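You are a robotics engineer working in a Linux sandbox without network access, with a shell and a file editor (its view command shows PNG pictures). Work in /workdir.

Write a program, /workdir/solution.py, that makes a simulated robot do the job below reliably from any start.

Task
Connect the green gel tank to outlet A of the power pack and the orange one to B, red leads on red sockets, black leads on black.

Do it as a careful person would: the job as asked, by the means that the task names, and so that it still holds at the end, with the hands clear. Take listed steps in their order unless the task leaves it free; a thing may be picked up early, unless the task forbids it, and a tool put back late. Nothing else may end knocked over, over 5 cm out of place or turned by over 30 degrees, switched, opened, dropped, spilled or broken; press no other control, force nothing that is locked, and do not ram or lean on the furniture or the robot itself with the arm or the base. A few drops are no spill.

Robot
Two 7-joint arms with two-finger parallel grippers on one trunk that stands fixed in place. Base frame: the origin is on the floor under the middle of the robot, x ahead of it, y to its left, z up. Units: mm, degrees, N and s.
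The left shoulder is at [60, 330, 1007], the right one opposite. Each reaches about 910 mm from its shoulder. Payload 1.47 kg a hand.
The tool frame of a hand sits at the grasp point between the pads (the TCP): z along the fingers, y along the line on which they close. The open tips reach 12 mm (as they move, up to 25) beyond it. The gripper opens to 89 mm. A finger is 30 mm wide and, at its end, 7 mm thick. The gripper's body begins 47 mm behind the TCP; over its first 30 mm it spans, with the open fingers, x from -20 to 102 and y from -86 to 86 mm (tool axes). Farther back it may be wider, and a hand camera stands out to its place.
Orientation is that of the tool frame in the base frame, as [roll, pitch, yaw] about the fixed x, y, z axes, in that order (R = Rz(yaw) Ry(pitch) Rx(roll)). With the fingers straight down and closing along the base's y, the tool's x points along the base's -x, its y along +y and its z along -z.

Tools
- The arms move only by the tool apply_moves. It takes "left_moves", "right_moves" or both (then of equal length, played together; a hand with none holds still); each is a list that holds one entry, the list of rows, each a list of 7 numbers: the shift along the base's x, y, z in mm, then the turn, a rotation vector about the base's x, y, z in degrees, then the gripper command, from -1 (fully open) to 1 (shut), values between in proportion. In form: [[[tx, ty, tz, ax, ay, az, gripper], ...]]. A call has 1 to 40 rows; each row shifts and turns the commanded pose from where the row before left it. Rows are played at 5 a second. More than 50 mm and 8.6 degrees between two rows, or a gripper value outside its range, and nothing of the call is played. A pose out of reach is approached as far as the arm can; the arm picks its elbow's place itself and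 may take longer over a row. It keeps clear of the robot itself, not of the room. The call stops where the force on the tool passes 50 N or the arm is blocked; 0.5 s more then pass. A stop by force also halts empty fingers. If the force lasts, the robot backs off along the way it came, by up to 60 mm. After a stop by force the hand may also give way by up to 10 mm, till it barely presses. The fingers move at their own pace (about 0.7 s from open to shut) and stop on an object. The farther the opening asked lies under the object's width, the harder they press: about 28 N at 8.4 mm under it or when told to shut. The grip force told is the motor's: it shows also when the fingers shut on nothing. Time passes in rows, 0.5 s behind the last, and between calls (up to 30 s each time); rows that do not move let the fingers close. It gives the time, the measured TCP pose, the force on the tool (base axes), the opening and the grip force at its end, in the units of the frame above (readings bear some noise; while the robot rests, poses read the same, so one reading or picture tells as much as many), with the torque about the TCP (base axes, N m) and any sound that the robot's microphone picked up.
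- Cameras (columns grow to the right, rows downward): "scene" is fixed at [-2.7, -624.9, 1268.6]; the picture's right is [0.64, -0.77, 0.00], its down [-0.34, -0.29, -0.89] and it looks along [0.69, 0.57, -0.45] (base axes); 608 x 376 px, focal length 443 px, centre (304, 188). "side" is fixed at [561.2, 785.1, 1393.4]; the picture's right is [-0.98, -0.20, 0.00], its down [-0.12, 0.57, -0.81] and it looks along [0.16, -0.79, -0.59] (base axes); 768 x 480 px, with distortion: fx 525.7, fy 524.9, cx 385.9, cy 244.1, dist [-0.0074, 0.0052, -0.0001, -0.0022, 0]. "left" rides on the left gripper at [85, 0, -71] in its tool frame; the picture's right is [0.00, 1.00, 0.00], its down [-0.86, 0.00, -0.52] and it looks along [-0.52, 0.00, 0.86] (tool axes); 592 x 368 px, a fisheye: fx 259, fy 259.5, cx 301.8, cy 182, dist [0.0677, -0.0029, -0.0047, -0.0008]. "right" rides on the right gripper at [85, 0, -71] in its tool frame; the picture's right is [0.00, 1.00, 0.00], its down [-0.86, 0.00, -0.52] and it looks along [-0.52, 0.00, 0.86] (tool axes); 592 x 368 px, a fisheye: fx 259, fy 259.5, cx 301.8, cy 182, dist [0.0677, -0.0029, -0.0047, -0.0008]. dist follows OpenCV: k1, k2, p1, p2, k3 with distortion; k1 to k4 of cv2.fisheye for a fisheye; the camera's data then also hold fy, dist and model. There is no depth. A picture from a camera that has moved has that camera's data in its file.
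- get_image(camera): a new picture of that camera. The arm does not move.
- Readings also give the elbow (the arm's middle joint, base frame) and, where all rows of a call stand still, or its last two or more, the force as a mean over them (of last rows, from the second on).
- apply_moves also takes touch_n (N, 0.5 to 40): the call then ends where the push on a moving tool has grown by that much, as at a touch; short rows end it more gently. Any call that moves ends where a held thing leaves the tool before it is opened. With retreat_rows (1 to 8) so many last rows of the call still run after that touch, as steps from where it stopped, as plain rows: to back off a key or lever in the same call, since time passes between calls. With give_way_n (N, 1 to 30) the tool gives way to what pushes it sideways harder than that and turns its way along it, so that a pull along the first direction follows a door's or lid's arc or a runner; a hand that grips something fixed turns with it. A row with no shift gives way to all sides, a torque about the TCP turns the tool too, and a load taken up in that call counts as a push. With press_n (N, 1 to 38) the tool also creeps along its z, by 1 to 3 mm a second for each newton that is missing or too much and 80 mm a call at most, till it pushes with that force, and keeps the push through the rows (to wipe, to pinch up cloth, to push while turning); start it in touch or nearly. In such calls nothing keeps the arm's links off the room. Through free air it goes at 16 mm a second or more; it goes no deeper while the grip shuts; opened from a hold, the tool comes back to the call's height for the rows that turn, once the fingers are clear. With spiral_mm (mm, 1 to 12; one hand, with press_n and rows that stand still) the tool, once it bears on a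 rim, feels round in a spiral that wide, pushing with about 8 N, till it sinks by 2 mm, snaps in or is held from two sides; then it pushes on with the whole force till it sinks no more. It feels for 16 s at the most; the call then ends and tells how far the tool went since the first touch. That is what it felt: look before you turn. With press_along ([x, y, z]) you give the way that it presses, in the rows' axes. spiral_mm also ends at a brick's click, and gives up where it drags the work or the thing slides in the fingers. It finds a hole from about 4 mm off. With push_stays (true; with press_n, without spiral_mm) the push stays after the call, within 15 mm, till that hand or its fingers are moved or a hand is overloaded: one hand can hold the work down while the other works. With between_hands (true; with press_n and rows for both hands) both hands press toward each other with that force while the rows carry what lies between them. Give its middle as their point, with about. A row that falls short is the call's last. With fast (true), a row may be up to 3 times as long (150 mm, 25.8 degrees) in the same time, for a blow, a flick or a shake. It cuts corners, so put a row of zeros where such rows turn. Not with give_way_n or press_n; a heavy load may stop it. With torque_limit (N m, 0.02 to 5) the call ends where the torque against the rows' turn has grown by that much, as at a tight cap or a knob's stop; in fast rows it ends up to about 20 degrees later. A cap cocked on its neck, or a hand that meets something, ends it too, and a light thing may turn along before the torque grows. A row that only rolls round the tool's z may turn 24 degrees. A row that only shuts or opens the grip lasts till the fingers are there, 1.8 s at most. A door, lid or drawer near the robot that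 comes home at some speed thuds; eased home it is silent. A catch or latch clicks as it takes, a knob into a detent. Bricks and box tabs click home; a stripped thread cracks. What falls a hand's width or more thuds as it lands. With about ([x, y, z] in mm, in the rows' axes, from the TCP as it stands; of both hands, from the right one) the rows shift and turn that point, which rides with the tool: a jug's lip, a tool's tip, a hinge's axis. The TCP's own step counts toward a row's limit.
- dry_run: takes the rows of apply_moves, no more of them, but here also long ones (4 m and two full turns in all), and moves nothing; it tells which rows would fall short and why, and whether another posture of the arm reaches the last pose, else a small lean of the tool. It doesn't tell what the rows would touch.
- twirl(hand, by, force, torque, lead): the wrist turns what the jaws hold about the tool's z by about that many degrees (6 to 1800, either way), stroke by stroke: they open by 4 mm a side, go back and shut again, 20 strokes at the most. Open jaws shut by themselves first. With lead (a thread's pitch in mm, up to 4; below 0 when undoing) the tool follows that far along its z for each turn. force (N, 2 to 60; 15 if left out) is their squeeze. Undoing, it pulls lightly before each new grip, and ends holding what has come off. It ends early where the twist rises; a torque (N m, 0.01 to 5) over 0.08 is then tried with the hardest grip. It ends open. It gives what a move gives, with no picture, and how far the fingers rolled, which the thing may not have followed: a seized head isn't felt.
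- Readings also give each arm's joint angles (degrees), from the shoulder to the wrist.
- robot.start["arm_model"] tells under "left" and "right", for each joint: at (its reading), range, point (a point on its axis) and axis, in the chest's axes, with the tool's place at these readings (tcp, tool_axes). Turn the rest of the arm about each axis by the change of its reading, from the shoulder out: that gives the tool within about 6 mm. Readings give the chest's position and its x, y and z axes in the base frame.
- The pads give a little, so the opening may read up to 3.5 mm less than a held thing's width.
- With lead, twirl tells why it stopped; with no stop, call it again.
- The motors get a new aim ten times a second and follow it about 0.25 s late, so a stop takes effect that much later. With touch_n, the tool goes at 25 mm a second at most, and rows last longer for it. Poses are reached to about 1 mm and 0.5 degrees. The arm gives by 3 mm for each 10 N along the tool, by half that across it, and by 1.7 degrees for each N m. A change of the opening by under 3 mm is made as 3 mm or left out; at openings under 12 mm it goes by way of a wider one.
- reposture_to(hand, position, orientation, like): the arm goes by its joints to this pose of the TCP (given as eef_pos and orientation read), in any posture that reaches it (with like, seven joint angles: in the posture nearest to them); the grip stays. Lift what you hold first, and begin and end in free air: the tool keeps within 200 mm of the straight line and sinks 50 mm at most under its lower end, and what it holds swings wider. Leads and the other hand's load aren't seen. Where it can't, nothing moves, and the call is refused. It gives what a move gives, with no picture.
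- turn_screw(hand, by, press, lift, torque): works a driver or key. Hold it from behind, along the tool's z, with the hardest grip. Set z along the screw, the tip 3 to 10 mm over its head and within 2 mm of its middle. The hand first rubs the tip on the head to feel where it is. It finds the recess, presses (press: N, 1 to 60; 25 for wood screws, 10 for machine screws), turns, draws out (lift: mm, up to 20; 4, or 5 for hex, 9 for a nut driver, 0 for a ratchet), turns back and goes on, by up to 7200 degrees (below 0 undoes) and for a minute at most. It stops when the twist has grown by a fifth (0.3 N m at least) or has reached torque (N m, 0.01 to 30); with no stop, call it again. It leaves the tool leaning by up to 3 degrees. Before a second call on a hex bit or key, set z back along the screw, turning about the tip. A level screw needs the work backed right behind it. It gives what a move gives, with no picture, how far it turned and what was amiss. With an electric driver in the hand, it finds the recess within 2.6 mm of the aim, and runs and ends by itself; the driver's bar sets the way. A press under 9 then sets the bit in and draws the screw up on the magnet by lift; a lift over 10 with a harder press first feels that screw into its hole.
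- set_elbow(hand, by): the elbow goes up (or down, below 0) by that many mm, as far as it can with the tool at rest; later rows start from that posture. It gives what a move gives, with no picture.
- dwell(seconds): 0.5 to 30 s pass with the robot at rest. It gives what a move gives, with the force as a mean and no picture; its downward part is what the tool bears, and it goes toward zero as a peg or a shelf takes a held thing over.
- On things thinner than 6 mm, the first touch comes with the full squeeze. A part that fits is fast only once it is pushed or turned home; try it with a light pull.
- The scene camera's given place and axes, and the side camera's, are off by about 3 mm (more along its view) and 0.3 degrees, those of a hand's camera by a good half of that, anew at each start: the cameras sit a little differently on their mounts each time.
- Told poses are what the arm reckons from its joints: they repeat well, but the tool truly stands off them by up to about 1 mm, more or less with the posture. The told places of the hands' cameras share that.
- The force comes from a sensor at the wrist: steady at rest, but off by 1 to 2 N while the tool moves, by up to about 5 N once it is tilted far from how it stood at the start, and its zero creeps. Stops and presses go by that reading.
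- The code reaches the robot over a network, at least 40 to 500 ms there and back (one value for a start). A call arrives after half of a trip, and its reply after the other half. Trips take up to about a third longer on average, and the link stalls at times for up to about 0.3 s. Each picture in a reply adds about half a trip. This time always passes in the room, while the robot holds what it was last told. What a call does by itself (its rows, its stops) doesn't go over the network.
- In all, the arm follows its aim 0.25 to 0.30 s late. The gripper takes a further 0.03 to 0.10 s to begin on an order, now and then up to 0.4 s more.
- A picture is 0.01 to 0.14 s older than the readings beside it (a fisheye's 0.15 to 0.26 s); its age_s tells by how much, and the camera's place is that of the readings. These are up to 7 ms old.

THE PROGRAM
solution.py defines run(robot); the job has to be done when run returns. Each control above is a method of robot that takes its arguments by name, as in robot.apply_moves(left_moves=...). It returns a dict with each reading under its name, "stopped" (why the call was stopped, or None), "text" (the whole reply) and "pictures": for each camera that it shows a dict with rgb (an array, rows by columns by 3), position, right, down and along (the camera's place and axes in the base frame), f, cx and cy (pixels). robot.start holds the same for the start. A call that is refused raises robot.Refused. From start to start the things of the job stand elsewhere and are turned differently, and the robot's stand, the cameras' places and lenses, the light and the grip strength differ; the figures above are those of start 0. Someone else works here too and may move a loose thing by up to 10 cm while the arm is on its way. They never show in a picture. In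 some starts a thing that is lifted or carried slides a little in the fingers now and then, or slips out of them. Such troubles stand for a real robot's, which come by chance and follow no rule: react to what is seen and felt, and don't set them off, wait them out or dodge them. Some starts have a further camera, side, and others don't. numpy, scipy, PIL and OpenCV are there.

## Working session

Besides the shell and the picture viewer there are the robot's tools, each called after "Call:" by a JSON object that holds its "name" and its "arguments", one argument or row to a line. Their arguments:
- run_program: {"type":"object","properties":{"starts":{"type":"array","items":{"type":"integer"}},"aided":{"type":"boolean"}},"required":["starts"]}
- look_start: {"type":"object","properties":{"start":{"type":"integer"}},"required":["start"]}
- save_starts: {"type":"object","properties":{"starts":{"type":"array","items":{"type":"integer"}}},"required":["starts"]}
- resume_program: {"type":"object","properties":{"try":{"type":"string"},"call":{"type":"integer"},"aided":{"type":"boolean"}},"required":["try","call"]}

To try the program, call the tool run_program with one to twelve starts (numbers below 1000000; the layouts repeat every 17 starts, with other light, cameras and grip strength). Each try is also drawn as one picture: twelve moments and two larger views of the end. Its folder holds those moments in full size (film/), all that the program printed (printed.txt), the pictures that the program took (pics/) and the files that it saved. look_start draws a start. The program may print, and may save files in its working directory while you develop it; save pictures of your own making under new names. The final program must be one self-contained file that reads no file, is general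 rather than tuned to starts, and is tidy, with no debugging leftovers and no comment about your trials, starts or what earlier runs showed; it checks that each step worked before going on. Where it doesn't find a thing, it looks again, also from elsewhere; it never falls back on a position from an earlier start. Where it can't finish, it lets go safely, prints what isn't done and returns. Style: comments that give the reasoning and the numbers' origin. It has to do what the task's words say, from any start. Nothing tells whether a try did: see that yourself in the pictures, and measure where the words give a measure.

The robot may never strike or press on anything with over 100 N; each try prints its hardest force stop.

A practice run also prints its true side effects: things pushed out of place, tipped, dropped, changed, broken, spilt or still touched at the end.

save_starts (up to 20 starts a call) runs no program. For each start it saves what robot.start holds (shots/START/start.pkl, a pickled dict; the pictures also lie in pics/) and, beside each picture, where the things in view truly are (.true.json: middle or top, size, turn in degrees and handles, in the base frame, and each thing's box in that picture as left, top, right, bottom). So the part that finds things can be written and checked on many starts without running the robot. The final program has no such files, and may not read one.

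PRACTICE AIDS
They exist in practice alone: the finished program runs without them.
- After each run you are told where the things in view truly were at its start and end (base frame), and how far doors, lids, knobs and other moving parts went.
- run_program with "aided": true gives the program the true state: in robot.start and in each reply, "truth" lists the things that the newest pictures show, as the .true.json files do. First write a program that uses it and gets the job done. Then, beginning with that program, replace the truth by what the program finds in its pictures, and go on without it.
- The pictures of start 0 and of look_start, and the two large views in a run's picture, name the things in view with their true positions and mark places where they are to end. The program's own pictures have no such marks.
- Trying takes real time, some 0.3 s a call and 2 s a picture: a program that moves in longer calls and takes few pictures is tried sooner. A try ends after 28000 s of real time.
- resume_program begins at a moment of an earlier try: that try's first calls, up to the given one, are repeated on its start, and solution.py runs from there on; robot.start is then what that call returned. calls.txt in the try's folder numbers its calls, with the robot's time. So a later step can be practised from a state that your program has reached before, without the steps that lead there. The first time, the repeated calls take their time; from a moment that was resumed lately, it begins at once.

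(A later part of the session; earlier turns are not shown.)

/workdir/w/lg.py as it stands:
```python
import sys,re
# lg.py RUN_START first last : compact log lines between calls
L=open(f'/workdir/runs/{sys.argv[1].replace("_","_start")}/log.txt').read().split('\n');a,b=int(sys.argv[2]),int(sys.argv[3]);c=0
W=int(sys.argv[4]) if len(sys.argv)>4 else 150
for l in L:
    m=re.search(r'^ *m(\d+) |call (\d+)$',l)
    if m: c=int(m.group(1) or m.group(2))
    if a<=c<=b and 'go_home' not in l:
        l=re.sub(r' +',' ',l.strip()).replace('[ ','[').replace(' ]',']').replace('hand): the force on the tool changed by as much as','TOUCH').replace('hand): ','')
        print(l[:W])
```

View /workdir/runs/009_start1/film.png

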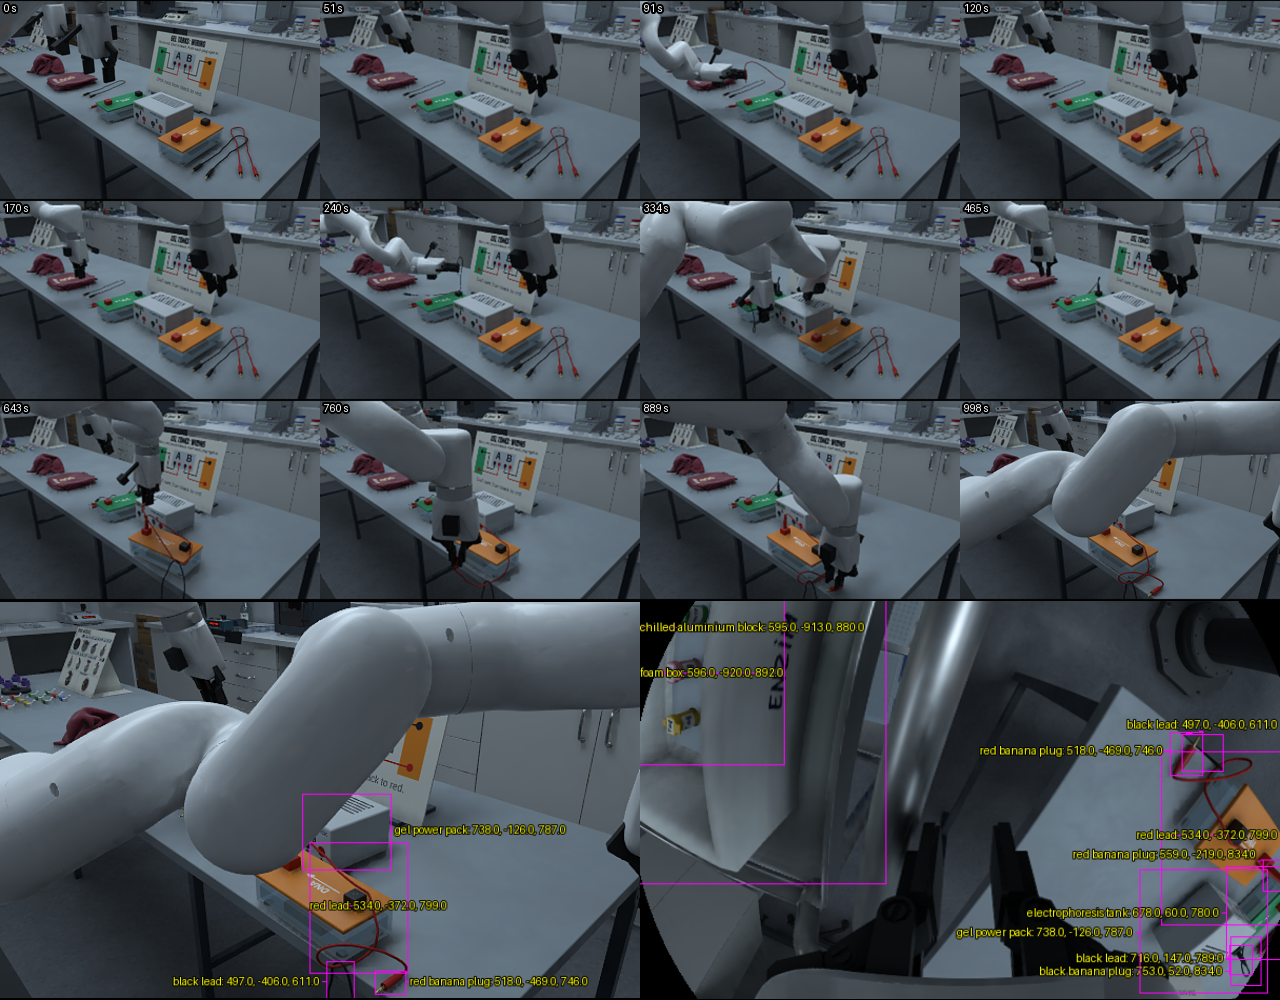

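```bash
cd /workdir && python3 w/lg.py 009_1 95 260 150
```

```text
m95 l t192 4 [588.2 202.3 857.2] F [-0.1 0.2 0.3] w 22.00 J [16 21 -3 108 1 51 15] ez1261
v25 left (r [627 224 747] -124 86) (r [613 203 746] -89 90) (b [667 317 746] -76 90) (b [657 361 746] -76 90)
= find_plugs v25 [613.5 203.4 746.8] (130 130) -> (([613.4 203.1 746.8] 1.51 red 0.88 0.10) ([669.9 317. 746.8] 11.59 black 0.79 0.04))
= nearest_point ([679.9 266. 967.8] [613.5 203.4 746.8]) ([676.5 207.4 928.5] [613.4 203.1 746.8]) -> ([613.1 203.1 745.7] 0.17)
< close_look ([613.4 203.1 746.8] 1.51 red 0.88 0.10)
m97 l t194 3 [619.9 203. 849.8] F [0. 0.2 0.5] w 22.00 J [15 27 -2 101 1 53 14] ez1244
m98 l t198 15 [619.7 203. 780.1] F [-0.1 0.4 0.5] w 22.00 J [15 34 -2 103 2 44 13] ez1221
m99 l t200 3 [620.5 203.6 779.2] F [0. 0.6 -0.3] w 22.00 J [14 34 -2 103 2 43 13] ez1221
m100 l t201 3 [620.3 203.6 780.7] F [-0.1 0.4 0.3] w 22.00 J [15 34 -2 103 2 44 13] ez1222
m101 l t202 3 [618.8 203.5 779.4] F [-0.1 0.1 0.4] w 22.00 J [15 34 -2 103 2 43 13] ez1222
m102 l t204 12 [619.5 203. 776.7] F [-0.3 0.4 1.4] w 22.00 J [15 34 -2 103 2 43 13] ez1220 and): the force on the tool changed by as much as w
!! pick_up Trouble('the fingers did not come down beside the plug')
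> recover left call 102
m103 l t204 1 [619.5 203. 776.8] F [-0.4 0.3 1.3] w 22.00 J [15 34 -2 103 2 43 13] ez1220
m104 l t206 6 [618.9 203.1 826.7] F [0.1 0.1 0.5] w 22.00 J [15 29 -2 102 1 49 14] ez1238
m105 l t209 10 [605.2 188.6 1020.9] F [0. 0.1 0.4] w 22.00 J [18 3 -2 111 -7 47 20] ez1296
> connect left (green black False) call 105
> pick_up left black call 105
> spot_plug left black call 105
v26 left (r [627 224 747] -124 85) (r [613 202 746] -88 90) (b [667 317 746] -76 90) (b [657 361 746] -76 90)
= find_tank v26 green [678.9 60.9 802.8] (230 180) -> (0.68 ([679.5 61.2 802.8] 173.79))
= find_pack v26 [725. -131.7 834.8] (190 200) -> (0.57 ([725.7 -131.3 834.8] -1.23))
= find_plugs v26 [676. 189.3 746.8] (260 330) -> (([671.3 318.5 746.8] 13.17 black 1.03 0.00) ([660.6 362.2 746.8] 12.61 black 0.99 0.00) ([616.9 203.
< spot_plug ([671.3 318.5 746.8] 13.17 black 1.03 0.00)
> close_look left ([671.3 318.5 746.8] 13.17 black 1.03 0.00) call 106
m107 l t214 8 [647.8 372.8 896.6] F [0.1 0.5 0.5] w 22.00 J [3 26 -8 94 4 60 6] ez1246
v27 left (r [627 224 747] -124 85) (r [613 202 746] -88 90) (b [667 317 746] -76 90) (b [657 361 746] -76 90)
= find_plugs v27 [671.3 318.5 746.8] (130 130) -> (([657.2 361.2 746.8] 13.20 black 1.05 0.00) ([667.9 317.3 746.8] 13.80 black 1.00 0.00) ([613.3 203
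m109 l t216 4 [643.4 310.6 856.2] F [0. 0.3 0.6] w 22.00 J [8 28 -7 98 4 54 13] ez1239
v28 left (r [627 224 747] -124 85) (r [613 202 746] -88 90) (b [667 317 746] -76 90) (b [657 361 746] -76 90)
= find_plugs v28 [667.9 317.3 746.8] (130 130) -> (([667.9 317. 746.8] 13.42 black 1.04 0.00) ([657.3 360.6 746.8] 12.04 black 0.98 0.00) ([612.8 202.
= nearest_point ([733.4 393.3 968.1] [667.9 317.3 746.8]) ([729. 333. 927.6] [667.9 317. 746.8]) -> ([667.4 316.9 745.4] 0.07)
< close_look ([667.9 317. 746.8] 13.42 black 1.04 0.00)
m111 l t218 3 [673.9 319.1 850.9] F [-0.1 0.4 0.3] w 22.00 J [7 35 -7 88 4 57 12] ez1218
m112 l t222 15 [674.7 318.7 780.4] F [0. 0.1 0.6] w 22.00 J [6 41 -6 91 5 49 11] ez1194
m113 l t223 3 [673.8 319.3 780.7] F [-0.1 0.3 0.5] w 22.00 J [6 41 -6 91 5 49 11] ez1195
m114 l t224 3 [674.1 318. 779.3] F [0. 0.2 0.6] w 22.00 J [6 41 -6 91 5 48 12] ez1196
m115 l t226 3 [673.7 318.9 779.6] F [-0.1 0.2 0.5] w 22.00 J [6 41 -6 91 5 49 11] ez1194
m116 l t228 12 [674. 318.4 765.9] F [0. 0.3 1.] w 22.00 J [6 42 -6 91 5 47 12] ez1188 and): the force on the tool changed by as much as w
m117 l t229 1 [674. 318.2 766.7] F [0.1 0.3 0.8] w 22.00 J [6 42 -6 91 5 47 12] ez1189
m118 l t230 1 [674. 318.1 766.7] F [0.2 0.3 0.8] w 12.00 J [6 42 -6 91 5 47 12] ez1189
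m119 l t232 7 [674.4 318.7 806.6] F [-0.3 0.2 0.3] w 11.20 J [6 38 -6 90 5 52 11] ez1204
v29 left (r [627 224 747] -124 85) (r [613 202 746] -88 90) (b [667 318 787] -76 91) (b [657 361 746] -76 90)
held truth centre in tool [-7.6 -0.4 19.4] tilt 91
= find_tip v29 [-35.5 0. 20.5] -> (0.21 [-37.8 -0.2 20.5])
m121 l t234 6 [674. 318.7 870.7] F [0.1 0.1 0.3] w 11.20 J [6 33 -6 87 4 60 12] ez1224
> carry left (green black False) call 121
m122 l t240 27 [743.3 69.3 929.6] F [-0.2 0.1 0.2] w 11.20 J [-25 52 46 95 109 40 -159] ez1161
> approach left (green black False) call 122
m123 l t241 3 [743.3 69.5 929.4] F [-0.2 0.1 0.2] w 11.20 J [-25 52 46 95 109 40 -159] ez1161
m124 l t244 9 [743.3 69.9 884.6] F [-0.2 0. 0.4] w 11.20 J [-24 57 44 94 108 42 -162] ez1134
m125 l t245 3 [743.2 69.9 884.8] F [-0.3 0.1 0.3] w 11.20 J [-24 57 44 94 109 42 -163] ez1136
m126 l t246 3 [742.5 69.1 884.6] F [-0.1 0.1 0.3] w 11.20 J [-24 57 44 94 109 42 -163] ez1136
m127 l t247 3 [743. 69.8 884.8] F [-0.2 0. 0.4] w 11.20 J [-24 57 44 94 108 42 -162] ez1136
v30 left (r [627 224 747] -124 85) (r [613 202 746] -88 90) (b [754 54 876] -165 1) (b [667 360 746] 30 90)
held truth centre in tool [-9.5 0.7 18.7] tilt 1
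= find_tip v30 [-37.8 -0.2 20.5] -> (0.22 [-37. -0.5 20.5])
= find_hole v30 [755. 53. 821.6] [-0. -0. -1.] -> (0.62 [754.6 50.7 821.6] black)
< approach (v30 [754.6 50.7 821.6])
> enter left (green black False) v30 [754.6 50.7 821.6] 0 call 128
m129 l t249 5 [737.6 63.9 866.9] F [-0.1 0. 0.4] w 11.20 J [-23 59 43 94 109 43 -165] ez1127
m130 l t252 12 [738. 63.7 857.9] F [0.1 -0.1 1.1] w 11.20 J [-23 60 43 93 110 43 -166] ez1122 TOUCH
m131 l t253 4 [737.8 63.7 862.1] F [0. 0.1 0.2] w 11.20 J [-23 59 43 94 110 43 -166] ez1124
m132 l t254 4 [743.2 67.3 860.3] F [0. 0.2 0.6] w 11.20 J [-22 60 42 92 109 43 -165] ez1122
m133 l t256 3 [742.5 66.7 861.7] F [-0.2 0.3 0.3] w 11.20 J [-22 60 42 92 108 43 -164] ez1121
m134 l t257 3 [742.5 66.6 860.3] F [-0.2 0.1 0.4] w 11.20 J [-22 60 42 92 108 43 -164] ez1121
m135 l t259 5 [742.2 67.2 856.2] F [-0.1 -0.2 0.2] w 11.20 J [-22 60 42 92 109 43 -165] ez1120 and): the force on the tool changed by as much as w
m136 l t260 3 [742.1 67.2 853.7] F [-0.9 1.6 5.] w 11.20 J [-22 60 42 92 109 43 -165] ez1118
< enter ([754.8 50.3 820.9] [-0.2 0.1 0.4 0.1 0.1 0.])
> push_home left [754.8 50.3 820.9] [-0. -0. -1.] [-0.2 0.1 0.4 0.1 0.1 0.] call 136
m137 l t261 3 [742. 67.4 853.3] F [-0.8 0.6 6.1] w 11.20 J [-22 60 42 92 109 44 -165] ez1118
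m138 l t262 3 [742.3 67.5 852.9] F [-2.2 0.9 7.9] w 11.20 J [-22 61 42 92 108 44 -164] ez1115
m139 l t264 3 [742.3 67.4 849.1] F [2.3 -1.2 7.4] w 11.20 J [-22 61 42 92 108 44 -165] ez1116
m140 l t265 3 [742.5 67.5 847.8] F [-0.8 0.8 14.] w 11.20 J [-22 61 41 92 108 44 -165] ez1114
m141 l t266 3 [742.4 67.5 847.7] F [0.5 0.1 14.5] w 11.20 J [-22 61 41 92 108 44 -165] ez1114
m142 l t267 3 [742.2 67.5 846.7] F [-0.9 0.1 19.6] w 11.20 J [-22 61 41 92 108 44 -165] ez1113
m143 l t269 3 [742.2 67.3 846.6] F [0.1 0.2 21.7] w 11.20 J [-22 61 41 92 108 44 -165] ez1113
m144 l t270 3 [742.2 67.6 842.3] F [1.2 -0.6 19.5] w 11.20 J [-22 62 41 91 108 44 -165] ez1111 snap
m145 l t272 5 [742.3 67.6 842.3] F [0.4 -1.5 -2.1] w 11.20 J [-22 62 41 91 108 44 -165] ez1111
m146 l t273 3 [742.3 67.6 842.3] F [-3.6 0.7 -0.8] w 11.20 J [-22 62 41 91 108 44 -165] ez1112
< push_home True
m147 l t274 1 [742.6 67.2 842.2] F [-0.3 0.1 0.6] w 22.00 J [-22 62 41 91 109 44 -166] ez1111
> withdraw left (green black False) call 147
m148 l t276 6 [716.6 103.8 845.9] F [-0.3 -0.2 0.3] w 22.00 J [-28 57 41 100 107 48 -166] ez1133
m149 l t279 16 [671.1 169.1 970.9] F [-0.3 0.2 0.4] w 22.00 J [-28 28 33 100 54 53 -43] ez1245
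m150 l t282 10 [605.8 189. 1020.8] F [-0.3 0.1 0.4] w 22.00 J [-8 3 25 111 -9 47 22] ez1297
> connect left (green black True) call 150
> pick_up left black call 150
> spot_plug left black call 150
v31 left (r [627 224 747] -124 85) (r [613 202 746] -88 90) (b [753 52 834] -165 1) (b [671 362 746] 30 90)
= find_tank v31 green [679.5 61.2 802.6] (230 180) -> (0.67 ([680. 61.1 802.6] 173.77))
= find_pack v31 [725.7 -131.3 834.6] (190 200) -> (0.60 ([725.5 -131.6 834.6] -1.21))
= find_plugs v31 [676.3 189.5 746.6] (260 330) -> (([617. 203.4 746.6] 2.47 red 0.89 0.12) ([629.3 224.6 746.6] -36.13 red 0.75 0.20) ([672.7 363.9 74
< spot_plug ([672.7 363.9 746.6] -60.24 black 0.72 0.00)
> close_look left ([672.7 363.9 746.6] -60.24 black 0.72 0.00) call 151
m152 l t288 13 [661.1 445.3 896.5] F [0. 0.1 0.1] w 22.00 J [-26 32 20 86 -12 63 -64] ez1227
v32 left (r [627 224 747] -124 85) (r [613 202 746] -88 90) (b [671 362 746] 30 90)
= find_plugs v32 [672.7 363.9 746.6] (130 130) -> (([672.8 360.3 746.6] -59.77 black 1.16 0.00))
m154 l t290 4 [659.9 381.6 856.5] F [-0.1 0.3 0.4] w 22.00 J [-21 33 20 92 -13 57 -57] ez1225
v33 left (r [627 224 747] -124 85) (r [613 202 746] -88 90) (b [753 52 834] -165 1) (b [671 362 746] 30 90)
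= find_plugs v33 [672.8 360.3 746.6] (130 130) -> (([671.8 361.9 746.6] -59.97 black 1.09 0.00))
= nearest_point ([705.3 369.6 967.6] [672.8 360.3 746.6]) ([704.9 306.5 928.] [671.8 361.9 746.6]) -> ([673.1 360.5 751.4] 0.85)
< close_look ([671.8 361.9 746.6] -59.97 black 1.09 0.00)
m156 l t292 3 [674.9 356.4 850.6] F [-0.2 0.2 0.6] w 22.00 J [-18 36 20 88 -14 58 -54] ez1214
m157 l t296 15 [674.7 356.6 780.3] F [-0.1 0. 0.3] w 22.00 J [-17 42 18 90 -16 50 -53] ez1190
m158 l t297 3 [674.8 356.4 778.8] F [-0.1 0. 0.2] w 22.00 J [-17 43 18 90 -16 50 -53] ez1188
m159 l t298 3 [675.6 355.8 780.1] F [-0.2 0. 0.4] w 22.00 J [-17 42 18 90 -16 50 -52] ez1190
m160 l t300 3 [674.7 356.5 780.1] F [0. 0.1 0.4] w 22.00 J [-17 42 18 90 -16 50 -53] ez1189
m161 l t302 12 [675.2 356.5 766.] F [-0.4 0.2 0.9] w 22.00 J [-17 44 18 90 -16 48 -53] ez1184 and): the force on the tool changed by as much as w
m162 l t303 1 [674.9 356.4 766.8] F [-0.4 0.2 0.6] w 22.00 J [-17 44 18 90 -16 48 -53] ez1184
m163 l t304 1 [675. 356.4 766.8] F [-0.2 0.1 0.6] w 11.20 J [-17 44 18 90 -16 48 -53] ez1184
m164 l t306 7 [674.5 356.5 807.] F [0. 0. -0.1] w 11.20 J [-17 40 19 89 -15 53 -53] ez1200
v34 left (r [627 224 747] -124 85) (r [613 202 746] -88 90) (b [753 52 834] -165 1) (b [671 363 785] 30 92)
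held truth centre in tool [-7.2 0. 21.9] tilt 92
= find_tip v34 [-35.5 0. 20.5] -> (0.23 [-35.6 -0.4 20.5])
m166 l t308 6 [674. 356.8 870.2] F [0.3 0. 0.3] w 11.20 J [-18 35 20 87 -13 60 -55] ez1220
> carry left (green black True) call 166
m167 l t315 32 [572.7 -60. 911.3] F [-0.1 0.1 0.3] w 11.20 J [10 45 44 72 -31 74 -128] ez1187
> approach left (green black True) call 167
v35 right (b [600 -409 746] -88 90) (b [605 -451 746] -78 90) (r [683 -505 746] -55 90) (r [706 -541 746] -48 90)
= find_pack v35 [725.5 -131.6 834.6] (190 200) -> (0.47 ([721.9 -131.3 834.6] -0.80))
m169 l t317 3 [586.7 -60.7 910.8] F [0.1 0.1 0.3] w 11.20 J [12 48 43 66 -31 77 -129] ez1173
m170 l t322 22 [587.4 -60.8 803.1] F [0.1 -0.1 0.2] w 11.20 J [11 54 39 74 -35 63 -127] ez1146
m171 l t323 3 [586.8 -61.4 803.2] F [0. 0. 0.2] w 11.20 J [12 54 39 74 -35 64 -127] ez1143
m172 l t324 3 [587.3 -60.5 803.2] F [0.1 0. 0.4] w 11.20 J [12 54 39 74 -35 63 -126] ez1145
m173 l t326 3 [587.4 -60.5 803.1] F [0.1 -0.1 0.2] w 11.20 J [11 54 39 74 -35 63 -127] ez1146
v36 left (r [627 224 747] -124 85) (r [613 202 746] -88 90) (b [753 52 834] -165 0) (b [594 -60 781] -91 92) (b [600 -409 746] -88 90)
held truth centre in tool [-6.7 0.7 21.9] tilt 92
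= find_tip v36 [-35.6 -0.4 20.5] -> (0.25 [-36.8 -0. 20.5])
= find_hole v36 [647.8 -62.3 782.6] [1. -0. 0.] -> (0.24 [647.8 -62.2 782.8] black)
< approach (v36 [647.8 -62.2 782.8])
> hold_pack right call 174
m175 r t329 15 [745.9 -134. 908.9] F [0.1 -0.2 0.3] w 5.60 J [5 40 5 77 37 50 -83] ez1195
m176 r t334 18 [747.1 -134. 863.7] F [0. -0.5 1.1] w 5.60 J [6 44 4 78 39 48 -86] ez1179 TOUCH
m177 r t335 3 [745.8 -133.7 863.7] F [0.7 0.1 14.9] w 5.20 J [6 44 4 79 40 46 -87] ez1182
m178 r t337 3 [745.9 -133.8 863.4] F [1. 0.6 28.8] w 1.60 J [6 44 4 79 39 46 -86] ez1181
< hold_pack [0.1 -0.2 0.3 0. 0. 0.]
> enter left (green black True) v36 [647.8 -62.2 782.8] 0 call 178
m179 l t340 4 [602.8 -56.5 803.4] F [0.1 0.1 0.1] w 11.20 J [12 56 39 70 -35 65 -129] ez1136
m180 l t342 12 [611. -56.3 803.2] F [-0.1 -0.2 0.1] w 11.20 J [13 58 38 66 -35 67 -130] ez1127 the held thing left the tool; the commanded
m181 l t343 3 [606.8 -55.9 803.2] F [0. 0. 0.1] w 11.20 J [12 57 38 68 -35 66 -129] ez1132
m182 l t344 4 [608.3 -62.3 803.5] F [0.2 0. 0.5] w 11.20 J [13 58 38 67 -35 66 -129] ez1129
m183 l t346 3 [607.4 -61.4 803.3] F [0.2 0. -0.1] w 11.20 J [13 58 38 66 -35 67 -130] ez1128
m184 l t347 3 [607.2 -61.4 803.4] F [0.1 0.3 0.2] w 11.20 J [13 57 38 67 -35 66 -129] ez1130
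m185 l t349 6 [616.1 -62.1 803.3] F [-0.4 -0.1 0.] w 11.20 J [14 59 38 64 -35 67 -130] ez1122
< enter ([647.6 -62.2 782.9] [0.1 0.3 0.2 -0. 0. 0.])
> push_home left [647.6 -62.2 782.9] [1. -0. 0.] [0.1 0.3 0.2 -0. 0. 0.] call 185
m186 l t350 3 [619.1 -61.8 801.6] F [-2.1 0.2 -3.5] w 11.20 J [15 60 37 62 -35 69 -131] ez1116
m187 l t351 3 [621. -61.7 801.4] F [-5.7 0.9 -0.3] w 11.20 J [15 60 38 61 -34 69 -131] ez1114
m188 l t353 3 [621.4 -61.9 801.2] F [-6.9 0.9 0.4] w 11.20 J [15 60 37 62 -35 68 -131] ez1116
m189 l t354 3 [623.8 -61.8 801.4] F [-6. -1.5 -0.6] w 11.20 J [15 61 37 60 -35 69 -131] ez1113
m190 l t355 3 [626.3 -61.5 801.5] F [-11. 0. 0.3] w 11.20 J [16 62 37 59 -35 70 -132] ez1110
m191 l t356 3 [628.1 -60.6 801.2] F [-11.5 1.9 0.4] w 11.20 J [16 62 37 59 -35 69 -132] ez1109
m192 l t358 3 [629.7 -60.1 801.7] F [-15. 3.1 1.5] w 11.20 J [16 62 37 57 -34 70 -132] ez1105
m193 l t359 3 [631.5 -59.6 801.3] F [-11.8 1. 0.2] w 11.20 J [16 62 37 57 -34 70 -132] ez1105
m194 l t360 3 [631.6 -59.6 801.4] F [1.7 -1. 2.2] w 11.20 J [16 63 37 56 -34 71 -133] ez1104
m195 l t361 3 [631.4 -59.3 801.2] F [2.8 -0.3 0.4] w 11.20 J [15 62 37 58 -35 69 -133] ez1108
< push_home False
m196 l t365 14 [584.8 -62.1 804.] F [0.2 0. 0.4] w 11.20 J [12 54 39 75 -34 63 -127] ez1148
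m197 l t366 3 [586.4 -61.8 802.8] F [0.2 0.1 0.1] w 11.20 J [12 54 38 74 -34 63 -127] ez1145
m198 l t367 3 [585.9 -60.9 804.] F [0. 0.1 0.3] w 11.20 J [12 54 39 75 -34 63 -127] ez1148
v37 left (r [627 224 747] -124 85) (r [613 202 746] -88 90) (b [753 52 834] -165 0) (b [592 -60 782] -92 92) (b [600 -409 746] -88 90)
held truth centre in tool [-6.2 0.6 21.8] tilt 92
= find_tip v37 [-36.8 -0. 20.5] -> (0.22 [-36. -0.1 20.5])
= find_hole v37 [647.6 -62.2 782.9] [1. -0. 0.] -> (0.31 [647.7 -59.8 784.8] black)
> enter left (green black True) v37 [647.7 -59.8 784.8] 1 call 199
m200 l t369 5 [602.6 -53. 804.8] F [0.1 0. 0.3] w 11.20 J [12 56 38 70 -34 66 -129] ez1137
m201 l t373 13 [619.1 -52.9 804.5] F [-0.2 0. 0.2] w 11.20 J [13 58 37 65 -34 67 -131] ez1126 TOUCH
m202 l t374 3 [615.5 -53.1 804.9] F [0.2 0. 0.4] w 11.20 J [13 58 38 66 -34 66 -131] ez1129
m203 l t376 4 [615.8 -59. 801.2] F [0.2 -0.1 0.2] w 11.20 J [14 59 37 65 -34 67 -130] ez1124
m204 l t377 3 [616. -58.9 800.2] F [0.1 -0.2 0.2] w 11.20 J [14 59 37 65 -34 67 -130] ez1122
m205 l t378 3 [615.8 -58.7 801.2] F [0. -0.1 0.4] w 11.20 J [14 59 37 65 -34 67 -130] ez1123
m206 l t380 6 [622.8 -59.5 800.9] F [-0.4 0.2 0.5] w 11.20 J [15 60 37 62 -34 68 -131] ez1116 and): the force on the tool changed by as much as w
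< enter ([655.1 -59.8 780.3] [0. -0.1 0.4 0. 0. 0.])
> push_home left [655.1 -59.8 780.3] [1. -0. 0.] [0. -0.1 0.4 0. 0. 0.] call 206
m207 l t382 3 [624.4 -59.6 801.2] F [-6.3 1.5 2.8] w 11.20 J [15 61 37 60 -34 69 -132] ez1113
m208 l t383 3 [624.6 -59.3 801.] F [-6.1 0.4 -0.2] w 11.20 J [15 60 37 61 -34 68 -132] ez1114
m209 l t384 3 [627.8 -59.7 801.2] F [-5.8 -1.5 -1.3] w 11.20 J [15 61 37 59 -34 69 -132] ez1111
m210 l t385 3 [629.6 -59. 801.2] F [-12. 0.7 0.7] w 11.20 J [16 62 36 59 -34 69 -132] ez1109
m211 l t386 3 [632.8 -57.4 801.] F [-10.5 1.7 -0.1] w 11.20 J [16 62 36 57 -34 70 -133] ez1105
m212 l t388 3 [635.4 -56.4 801.] F [-12.3 2.9 2.] w 11.20 J [16 63 36 56 -34 70 -134] ez1103
m213 l t389 3 [636.9 -56.1 801.2] F [-13.1 3.1 2.6] w 11.20 J [16 63 36 56 -34 71 -134] ez1102
m214 l t390 3 [640.1 -54.6 801.7] F [-10.7 0.4 -0.7] w 11.20 J [16 63 36 54 -34 71 -135] ez1100
m215 l t391 3 [640.1 -54.6 801.7] F [0.6 0.1 0.4] w 11.60 J [16 63 36 55 -34 71 -134] ez1100
m216 l t394 3 [640.1 -54.6 801.8] F [2.8 0. 0.1] w 11.60 J [16 63 36 54 -34 71 -134] ez1100
< push_home False
m217 l t397 14 [593.9 -58.9 800.8] F [0.1 -0.1 0.3] w 11.20 J [12 55 38 73 -34 63 -128] ez1143
v38 left (r [627 224 747] -124 85) (r [613 202 746] -88 90) (b [753 52 834] -164 0) (b [600 -58 778] -92 92) (b [600 -409 746] -88 90)
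held truth centre in tool [-6.3 0.9 22.5] tilt 92
= find_tip v38 [-36. -0.1 20.5] -> (0.20 [-35.3 -0.1 20.5])
= find_hole v38 [655.1 -59.8 780.3] [1. -0. 0.] -> (0.32 [655.1 -55.7 784.7] black)
> enter left (green black True) v38 [655.1 -55.7 784.7] 2 call 218
m219 l t399 5 [611.1 -48.1 804.6] F [0.1 0. 0.2] w 11.20 J [12 56 37 69 -33 66 -130] ez1135
m220 l t402 12 [627.3 -49.4 804.2] F [-0.2 0. 0.1] w 11.20 J [14 59 36 63 -34 67 -132] ez1121 TOUCH
m221 l t403 3 [623.5 -49.2 804.3] F [0.1 -0.2 0.2] w 11.20 J [14 59 37 64 -33 68 -132] ez1123
m222 l t405 4 [623.9 -55.5 800.9] F [0.1 0.2 0.3] w 11.20 J [14 59 36 63 -34 67 -132] ez1119
m223 l t406 3 [624.9 -54.9 801.2] F [0.1 0. 0.2] w 11.20 J [15 60 36 62 -33 68 -132] ez1116
m224 l t407 3 [624.8 -54.9 801.2] F [0.2 0. 0.1] w 11.20 J [15 60 36 62 -33 68 -132] ez1116
m225 l t409 6 [630.2 -55.5 801.1] F [-1.8 -0.4 2.] w 11.20 J [15 60 36 60 -34 68 -132] ez1113
m226 l t410 3 [631.5 -55.4 801.4] F [-5.1 -0.1 0.4] w 11.20 J [15 61 36 59 -33 69 -133] ez1111
< enter ([662.6 -55.7 780.4] [0.2 0. 0.1 -0. 0. 0.])
> push_home left [662.6 -55.7 780.4] [1. -0. 0.] [0.2 0. 0.1 -0. 0. 0.] call 226
m227 l t412 3 [632.2 -55.4 801.8] F [-7.2 1.5 1.5] w 11.20 J [16 62 36 58 -33 70 -134] ez1108
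m228 l t413 3 [632.2 -55.6 801.6] F [-8.7 0.7 1.6] w 11.20 J [16 62 36 58 -33 69 -133] ez1108
m229 l t414 3 [635. -55.4 801.6] F [-5.9 -1.1 -1.9] w 11.20 J [16 62 36 58 -33 69 -133] ez1109
m230 l t415 3 [637.8 -54.6 801.6] F [-8.3 0.8 -0.9] w 11.20 J [16 63 36 56 -33 70 -134] ez1104
m231 l t416 3 [640.7 -53.4 801.6] F [-12.4 3. 1.2] w 11.20 J [16 63 36 54 -33 71 -135] ez1099
m232 l t418 3 [642.9 -52.7 801.4] F [-13.1 3.6 2.4] w 11.20 J [17 64 35 53 -33 72 -136] ez1097
m233 l t419 3 [643.9 -52. 801.5] F [-11.9 0.6 -0.2] w 11.20 J [16 64 35 53 -33 71 -136] ez1098
m234 l t420 3 [649.2 -50.7 801.6] F [-12.3 2.6 -0.1] w 11.60 J [17 65 35 50 -33 73 -137] ez1091
m235 l t421 3 [649.1 -50.7 801.6] F [0.7 1.5 -0.9] w 11.60 J [17 65 35 51 -33 72 -136] ez1093
m236 l t423 3 [649.1 -50.7 801.6] F [1.5 1.8 -0.6] w 11.60 J [17 65 35 51 -33 72 -136] ez1093
< push_home False
m237 l t426 14 [601.4 -55.1 799.6] F [0.1 0.2 0.2] w 11.20 J [13 56 36 71 -33 64 -128] ez1138
m238 l t427 3 [602.1 -54.6 801.2] F [0. 0.1 0.] w 11.20 J [13 55 37 71 -33 64 -129] ez1139
v39 left (r [627 224 747] -124 85) (r [613 202 746] -88 90) (b [753 52 834] -164 0) (b [608 -54 779] -91 91) (b [600 -409 746] -88 90)
held truth centre in tool [-5.8 0.6 22.2] tilt 91
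= find_tip v39 [-35.3 -0.1 20.5] -> (0.19 [-35.1 -0.1 20.5])
= find_hole v39 [662.6 -55.7 780.4] [1. -0. 0.] -> (0.34 [662.6 -53.8 784.4] black)
> release_pack right [0.1 -0.2 0.3 0. 0. 0.] call 239
m240 r t430 7 [754.8 -132.6 892.3] F [-0.2 -0.3 0.4] w 4.00 J [5 42 5 78 39 47 -86] ez1188
m241 r t431 3 [755.3 -132.1 892.4] F [-0.1 -0.5 0.7] w 4.00 J [6 44 4 74 37 50 -83] ez1182
m242 r t433 6 [755.8 -132.1 942.2] F [-0.1 -0.4 0.5] w 4.00 J [6 41 3 71 35 56 -79] ez1193
m243 r t436 15 [601.7 -450.9 1020.6] F [0. -0.2 0.6] w 22.00 J [3 1 -18 114 7 46 -18] ez1298
> recover left call 243
> put_down left call 243
m244 l t438 8 [602.2 -54.7 910.6] F [0. 0.1 0.1] w 11.20 J [14 49 39 63 -29 77 -132] ez1168
m245 l t443 21 [492.2 160.6 890.2] F [-0.1 0.2 0.] w 11.20 J [-2 5 24 125 -3 50 -17] ez1295
m246 l t446 9 [639.1 220.6 895.4] F [0.1 0.2 0.1] w 11.20 J [-2 28 16 93 -8 61 16] ez1243
m247 l t452 27 [640.1 220.7 778.8] F [0.3 0.2 0.8] w 11.20 J [-1 37 13 99 -12 45 18] ez1210 TOUCH
m248 l t452 1 [639.8 220.7 778.6] F [0.1 0.1 0.] w 22.00 J [-1 37 13 99 -12 45 18] ez1210
m249 l t455 7 [639.6 220.9 838.2] F [-0.1 -0.1 0.] w 22.00 J [-2 32 15 96 -9 53 16] ez1230
m250 l t455 1 [639.5 221. 837.9] F [-0.1 0. 0.] w 22.00 J [-2 32 15 96 -9 53 16] ez1230
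m251 l t457 6 [639.3 220.8 888.5] F [0.2 0.2 0.1] w 22.00 J [-2 28 15 94 -8 60 16] ez1242
m252 l t459 8 [602.5 189.1 1020.7] F [0. 0.2 0.2] w 22.00 J [0 2 17 112 -8 47 21] ez1297
> pick_up left black call 252
> spot_plug left black call 252
v40 left (r [627 224 746] -126 86) (r [613 199 746] -85 90) (b [753 52 834] -164 0) (b [639 222 758] 133 92)
= find_tank v40 green [680. 61.1 802.6] (230 180) -> (0.66 ([680.2 61.1 802.6] 173.84))
= find_pack v40 [721.9 -131.3 834.6] (190 200) -> (0.59 ([738.6 -127. 834.6] -4.51))
= find_plugs v40 [672.9 189.5 746.6] (260 330) -> (([616. 199.9 746.6] 5.24 red 0.85 0.12) ([629.4 225. 746.6] -38.13 red 0.75 0.38) ([641.9 225.7 746
< spot_plug ([641.9 225.7 746.6] 38.13 black 0.72 0.20)
> close_look left ([641.9 225.7 746.6] 38.13 black 0.72 0.20) call 253
m254 l t465 10 [621.6 269.5 896.6] F [-0.1 0.1 0.4] w 22.00 J [-3 22 10 100 -4 58 48] ez1259
v41 left (r [627 224 746] -126 86) (r [613 199 746] -85 90) (b [753 52 834] -164 0) (b [639 222 758] 133 92)
= find_plugs v41 [641.9 225.7 746.6] (130 130) -> (([613.7 199.6 746.6] 4.91 red 0.68 0.15) ([629.1 224.9 746.6] -37.13 red 0.61 0.42) ([634.7 215.6 7
m256 l t467 5 [615.6 199.4 856.6] F [0.2 0.3 0.3] w 22.00 J [3 26 11 101 -6 53 56] ez1247
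v42 left (r [627 224 746] -126 86) (r [613 199 746] -85 90) (b [753 52 834] -164 0) (b [639 222 758] 133 92)
= find_plugs v42 [634.7 215.6 746.6] (130 130) -> (([613.5 199.6 746.6] 4.98 red 0.80 0.17) ([627.8 225.2 746.6] -38.55 black 0.64 0.43) ([636.7 204.6
= nearest_point ([690.4 324.9 967.7] [634.7 215.6 746.6]) ([684.6 255.1 927.9] [634.6 219.1 746.6]) -> ([637.7 221.3 758.2] 0.24)
m258 l t470 5 [618.2 266.4 908.4] F [0.1 0.3 0.1] w 22.00 J [-2 21 10 100 -4 59 48] ez1262
v43 left (r [627 224 746] -126 86) (r [613 199 746] -85 90) (b [753 52 834] -164 0) (b [639 222 758] 133 92)
= find_plugs v43 [637.7 221.3 758.2] (130 130) -> (([618.5 206.2 758.2] 5.37 red 0.72 0.17) ([632.2 229.2 758.2] -37.68 red 0.66 0.40) ([638.3 222.2 7
m260 l t472 4 [619. 205.8 868.6] F [0.2 0.4 0.3] w 22.00 J [3 26 11 100 -6 55 55] ez1249
v44 left (r [627 224 746] -126 86) (r [613 199 746] -85 90) (b [753 52 834] -164 0) (b [639 222 758] 133 92)
= find_plugs v44 [638.3 222.2 758.2] (130 130) -> (([618.9 203.7 758.2] 4.94 red 0.78 0.17) ([644.3 209.1 758.2] 0.37 red 0.59 0.22) ([632.5 226.7 758
!! close_look Trouble('the plug is not where it was seen')
```

View /workdir/runs/009_start12/film.png

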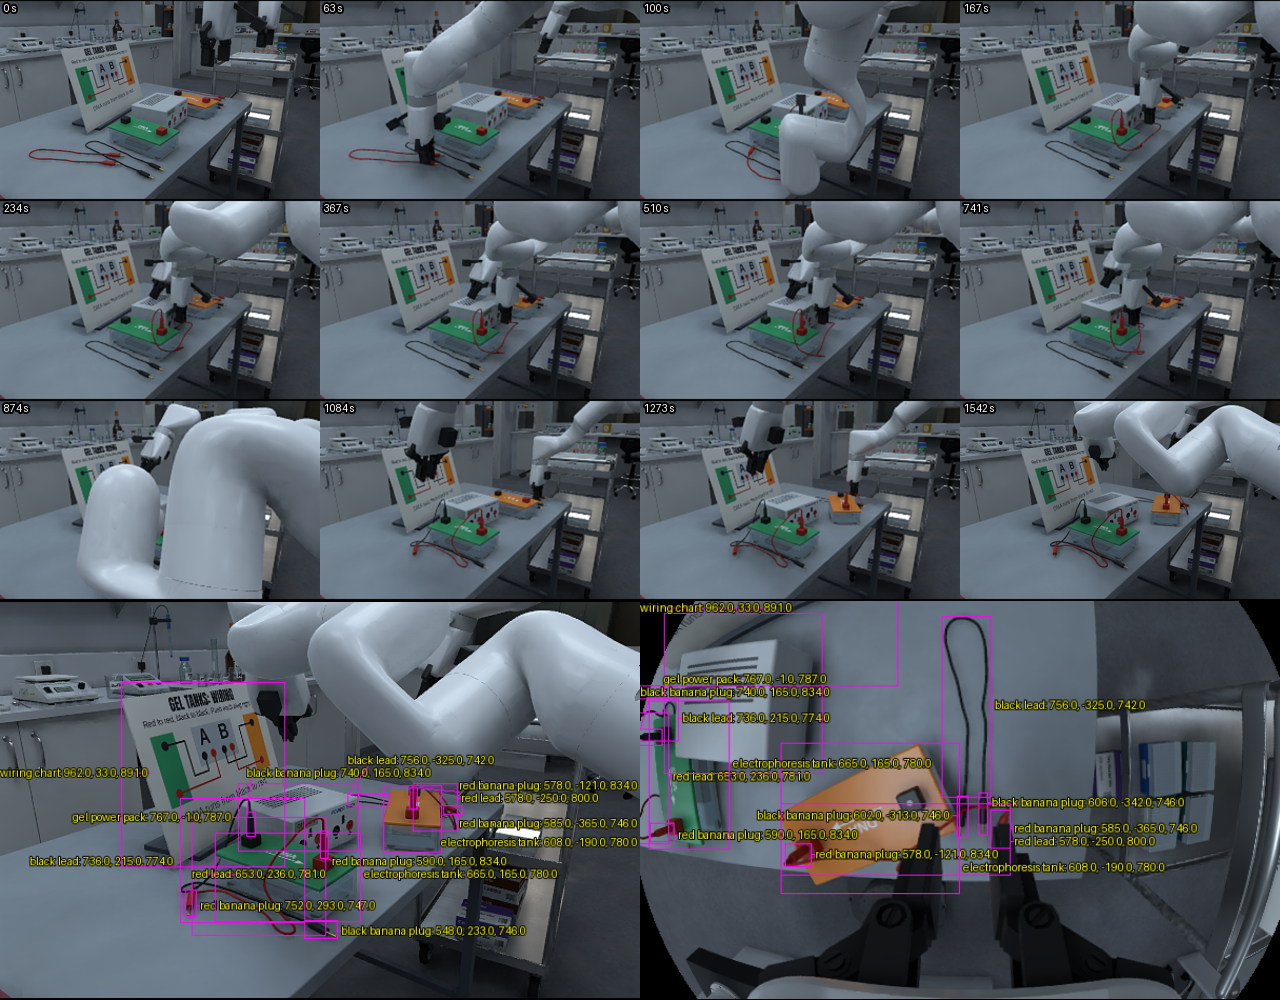

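```bash
cd /workdir && python3 w/lg.py 009_12 48 100 130 | grep -v '^= find_plugs\|^v[0-9]\|^= nearest'; sed -n 176,182p runs/009_start1/calls.txt | cut -c1-400
```

```text
m48 l t102 3 [578.4 181.1 850.9] F [-2.4 0.3 14.1] w 11.90 J [-19 31 12 133 114 77 -168] ez1231
m49 l t103 3 [578.3 181.2 849.2] F [-0.1 -1. 12.5] w 11.90 J [-19 32 12 133 114 77 -168] ez1230
m50 l t104 3 [578.1 181.3 846.6] F [-1.9 -0.7 15.5] w 11.90 J [-19 32 12 132 114 77 -168] ez1227
m51 l t105 3 [578. 181.4 845.5] F [-1.8 0.3 18.7] w 11.90 J [-19 32 12 133 115 77 -168] ez1227
m52 l t107 3 [578. 181.5 845.4] F [-2.4 0.5 19.8] w 11.90 J [-19 32 12 132 115 78 -169] ez1227
m53 l t108 3 [578.2 181.4 844.9] F [-1.9 0. 22.5] w 11.90 J [-19 33 12 132 114 78 -168] ez1225
m54 l t109 3 [578.3 181.3 841.] F [1.2 -2.7 21.2] w 11.90 J [-19 33 12 132 114 78 -169] ez1222 snap
m55 l t111 3 [578.3 181.1 841.] F [-0.5 0.7 6.7] w 11.90 J [-18 33 12 132 115 77 -169] ez1225
m56 l t112 3 [578.3 181.2 840.9] F [-1.6 0.9 7.3] w 11.90 J [-19 33 12 132 114 78 -169] ez1224
< push_home True
m57 l t113 1 [578.3 181.2 841.] F [-1.4 -0.1 8.5] w 21.60 J [-19 33 12 132 114 78 -169] ez1224
> withdraw left (green red False) call 57
m58 l t115 6 [551.6 217.9 845.4] F [-1.4 -0.3 8.2] w 21.60 J [-22 30 9 136 109 81 -168] ez1234
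m59 l t119 16 [506.1 284.3 969.6] F [-2.3 1. 5.1] w 21.60 J [-24 -1 6 130 61 73 -61] ez1301
m60 l t122 10 [606.2 300.3 1020.6] F [0.8 -0.6 1.3] w 21.60 J [-18 -1 22 116 -1 45 4] ez1301
> connect left (green red True) call 60
> pick_up left red call 60
> spot_plug left red call 60
= find_tank v12 green [667.2 167.1 801.7] (230 180) -> (0.65 ([666.7 167.1 801.7] -180.00))
= find_pack v12 [725.2 -18.7 833.7] (190 200) -> (0.56 ([725.6 -18.7 833.7] 5.98))
< spot_plug ([720.3 258.2 745.7] 120.92 red 0.98 0.01)
> close_look left ([720.3 258.2 745.7] 120.92 red 0.98 0.01) call 61
m62 l t129 20 [734.4 296.5 896.3] F [-0.6 0. -0.1] w 21.60 J [-2 46 8 61 -6 72 127] ez1171
m64 l t132 4 [730.6 235. 855.2] F [-0.4 0. 0.] w 21.60 J [3 49 8 63 -7 68 131] ez1157
< close_look ([718. 256.7 745.7] 121.36 red 0.94 0.04)
m66 l t134 3 [720. 266.1 850.8] F [-0.7 0.2 -0.2] w 21.60 J [-2 49 11 64 -6 70 129] ez1161
m67 l t138 15 [717.3 263.5 780.6] F [-0.7 0.5 -0.1] w 21.60 J [-1 54 10 68 -6 63 130] ez1139
m68 l t139 3 [716.4 263. 779.5] F [-1. 0.4 -0.1] w 21.60 J [-1 53 10 69 -6 62 129] ez1140
m69 l t140 3 [716.7 263.4 779.5] F [-0.7 0.2 -0.2] w 21.60 J [-1 54 10 68 -6 63 129] ez1139
m70 l t143 12 [716.1 262.9 766.] F [-0.8 0.4 0.8] w 21.30 J [-1 54 9 70 -6 60 130] ez1138 and): the force on the tool changed by a
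m71 l t144 1 [715.9 262.8 767.] F [-0.5 0.1 -0.1] w 21.60 J [-1 54 9 70 -6 60 130] ez1138
m72 l t145 1 [715.9 262.7 767.] F [-0.5 0.1 -0.2] w 11.10 J [-1 54 9 70 -6 60 130] ez1138
m73 l t147 7 [718.4 264.4 806.8] F [-0.7 0.4 -0.2] w 11.10 J [-1 52 9 67 -5 65 129] ez1149
held truth centre in tool [-7.3 0.3 21.2] tilt 90
= find_tip v15 [-35.5 0. 21.7] -> (0.26 [-35.7 -0. 21.7])
m75 l t149 6 [718.5 264.6 869.6] F [-0.8 0.5 -0.3] w 11.10 J [0 48 9 62 -4 73 128] ez1163
> carry left (green red True) call 75
m77 l t158 41 [568.4 -9.3 911.2] F [-0.2 0.4 0.] w 11.10 J [1 38 45 84 -28 69 -124] ez1214
> approach left (green red True) call 77
= unwind right [605.6 -338.7 1019.7] (0 20 0) -> True
= find_pack v16 [725.6 -18.7 833.7] (190 200) -> (0.39 ([725.5 -18.2 833.7] 5.96))
m80 l t162 3 [588.1 -5.5 910.3] F [-0.4 0.1 -0.4] w 11.10 J [2 41 44 78 -29 72 -126] ez1202
m81 l t167 22 [587.7 -5.9 802.8] F [-0.4 0.3 0.] w 11.10 J [3 48 40 85 -34 59 -123] ez1171
m82 l t168 3 [588.3 -6.5 804.1] F [-0.2 0.3 0.1] w 11.10 J [4 48 40 85 -34 59 -123] ez1171
m83 l t170 3 [587.5 -6.3 802.9] F [-0.5 0.2 0.] w 11.10 J [4 48 39 85 -34 59 -122] ez1171
m84 l t171 3 [587.5 -6.3 803.7] F [-0.3 0.2 0.1] w 11.10 J [3 48 40 85 -34 59 -123] ez1173
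held truth centre in tool [-6.4 0.5 21.9] tilt 90
= find_tip v17 [-35.7 -0. 21.7] -> (0.22 [-37.1 -0. 21.7])
= find_hole v17 [648.2 -0.1 781.7] [1. 0.1 0.] -> (0.42 [648.3 -0.6 779.1] red)
< approach (v17 [648.3 -0.6 779.1])
> hold_pack right call 85
m86 r t175 15 [749.7 -17.7 906.9] F [0.2 0.3 -1.8] w 5.70 J [22 48 -6 66 42 50 -74] ez1164
m87 r t179 18 [750.5 -18.2 863.8] F [-0.1 0.2 -1.1] w 5.70 J [21 51 -4 67 43 47 -77] ez1150 TOUCH
m88 r t181 4 [748.9 -18.1 863.6] F [0.8 0.5 12.1] w 0.00 J [21 51 -4 68 43 46 -78] ez1151
m89 r t183 4 [749. -17.9 863.5] F [0.7 -0.1 28.3] w 0.00 J [21 51 -4 68 43 46 -77] ez1151
< hold_pack [0.2 0.3 -1.8 0.1 -0. 0.]
> enter left (green red True) v17 [648.3 -0.6 779.1] 0 call 89
m90 l t185 5 [601.6 0. 801.6] F [-0.4 0.2 -0.2] w 11.10 J [4 50 39 82 -34 60 -124] ez1165
m91 l t187 13 [610.9 0.9 800.8] F [-3. 0.2 0.4] w 11.10 J [4 51 39 80 -34 61 -125] ez1159 and): the force on the tool changed by a
m92 l t189 3 [607.2 0.7 800.6] F [-0.2 0.5 -0.3] w 11.10 J [4 51 39 80 -34 61 -124] ez1160
m93 l t190 4 [608.3 -4.5 800.3] F [-0.3 0.2 -0.1] w 11.10 J [5 51 39 80 -34 61 -125] ez1157
m94 l t192 3 [608.8 -5.2 801.4] F [-0.8 0.1 -0.5] w 11.10 J [5 52 39 79 -34 61 -125] ez1157
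m95 l t193 3 [608.4 -4.3 800.5] F [-0.6 0.3 -0.3] w 11.10 J [5 51 39 80 -34 61 -125] ez1158
m96 l t195 6 [612.2 -4.1 800.7] F [-0.7 0.1 -0.2] w 11.10 J [5 52 38 78 -34 61 -125] ez1154 and): the force on the tool changed by
m97 l t196 3 [615.2 -4. 801.3] F [-3.3 -1.2 0.] w 11.10 J [6 52 38 78 -34 62 -125] ez1154
< enter ([648.4 -0.6 779.] [-0.6 0.3 -0.3 -0. -0.1 -0.])
> push_home left [648.4 -0.6 779.] [1. 0.1 0.] [-0.6 0.3 -0.3 -0. -0.1 -0.] call 97
m98 l t197 3 [617. -4. 801.8] F [-5.2 -0.1 0.1] w 11.10 J [6 53 38 76 -34 62 -126] ez1150
m99 l t199 3 [618.5 -3.7 801.8] F [-5. 1. -0.5] w 11.10 J [6 53 38 76 -34 63 -126] ez1149
m100 l t200 3 [620. -3.8 801.6] F [-5.2 0.6 0.6] w 11.10 J [6 53 38 75 -34 63 -126] ez1149
176 333.5 s apply_moves
177 334.8 s apply_moves
178 336.7 s apply_moves
179 339.5 s apply_moves
180 341.7 s apply_moves
181 343.0 s apply_moves
182 344.4 s apply_moves
```

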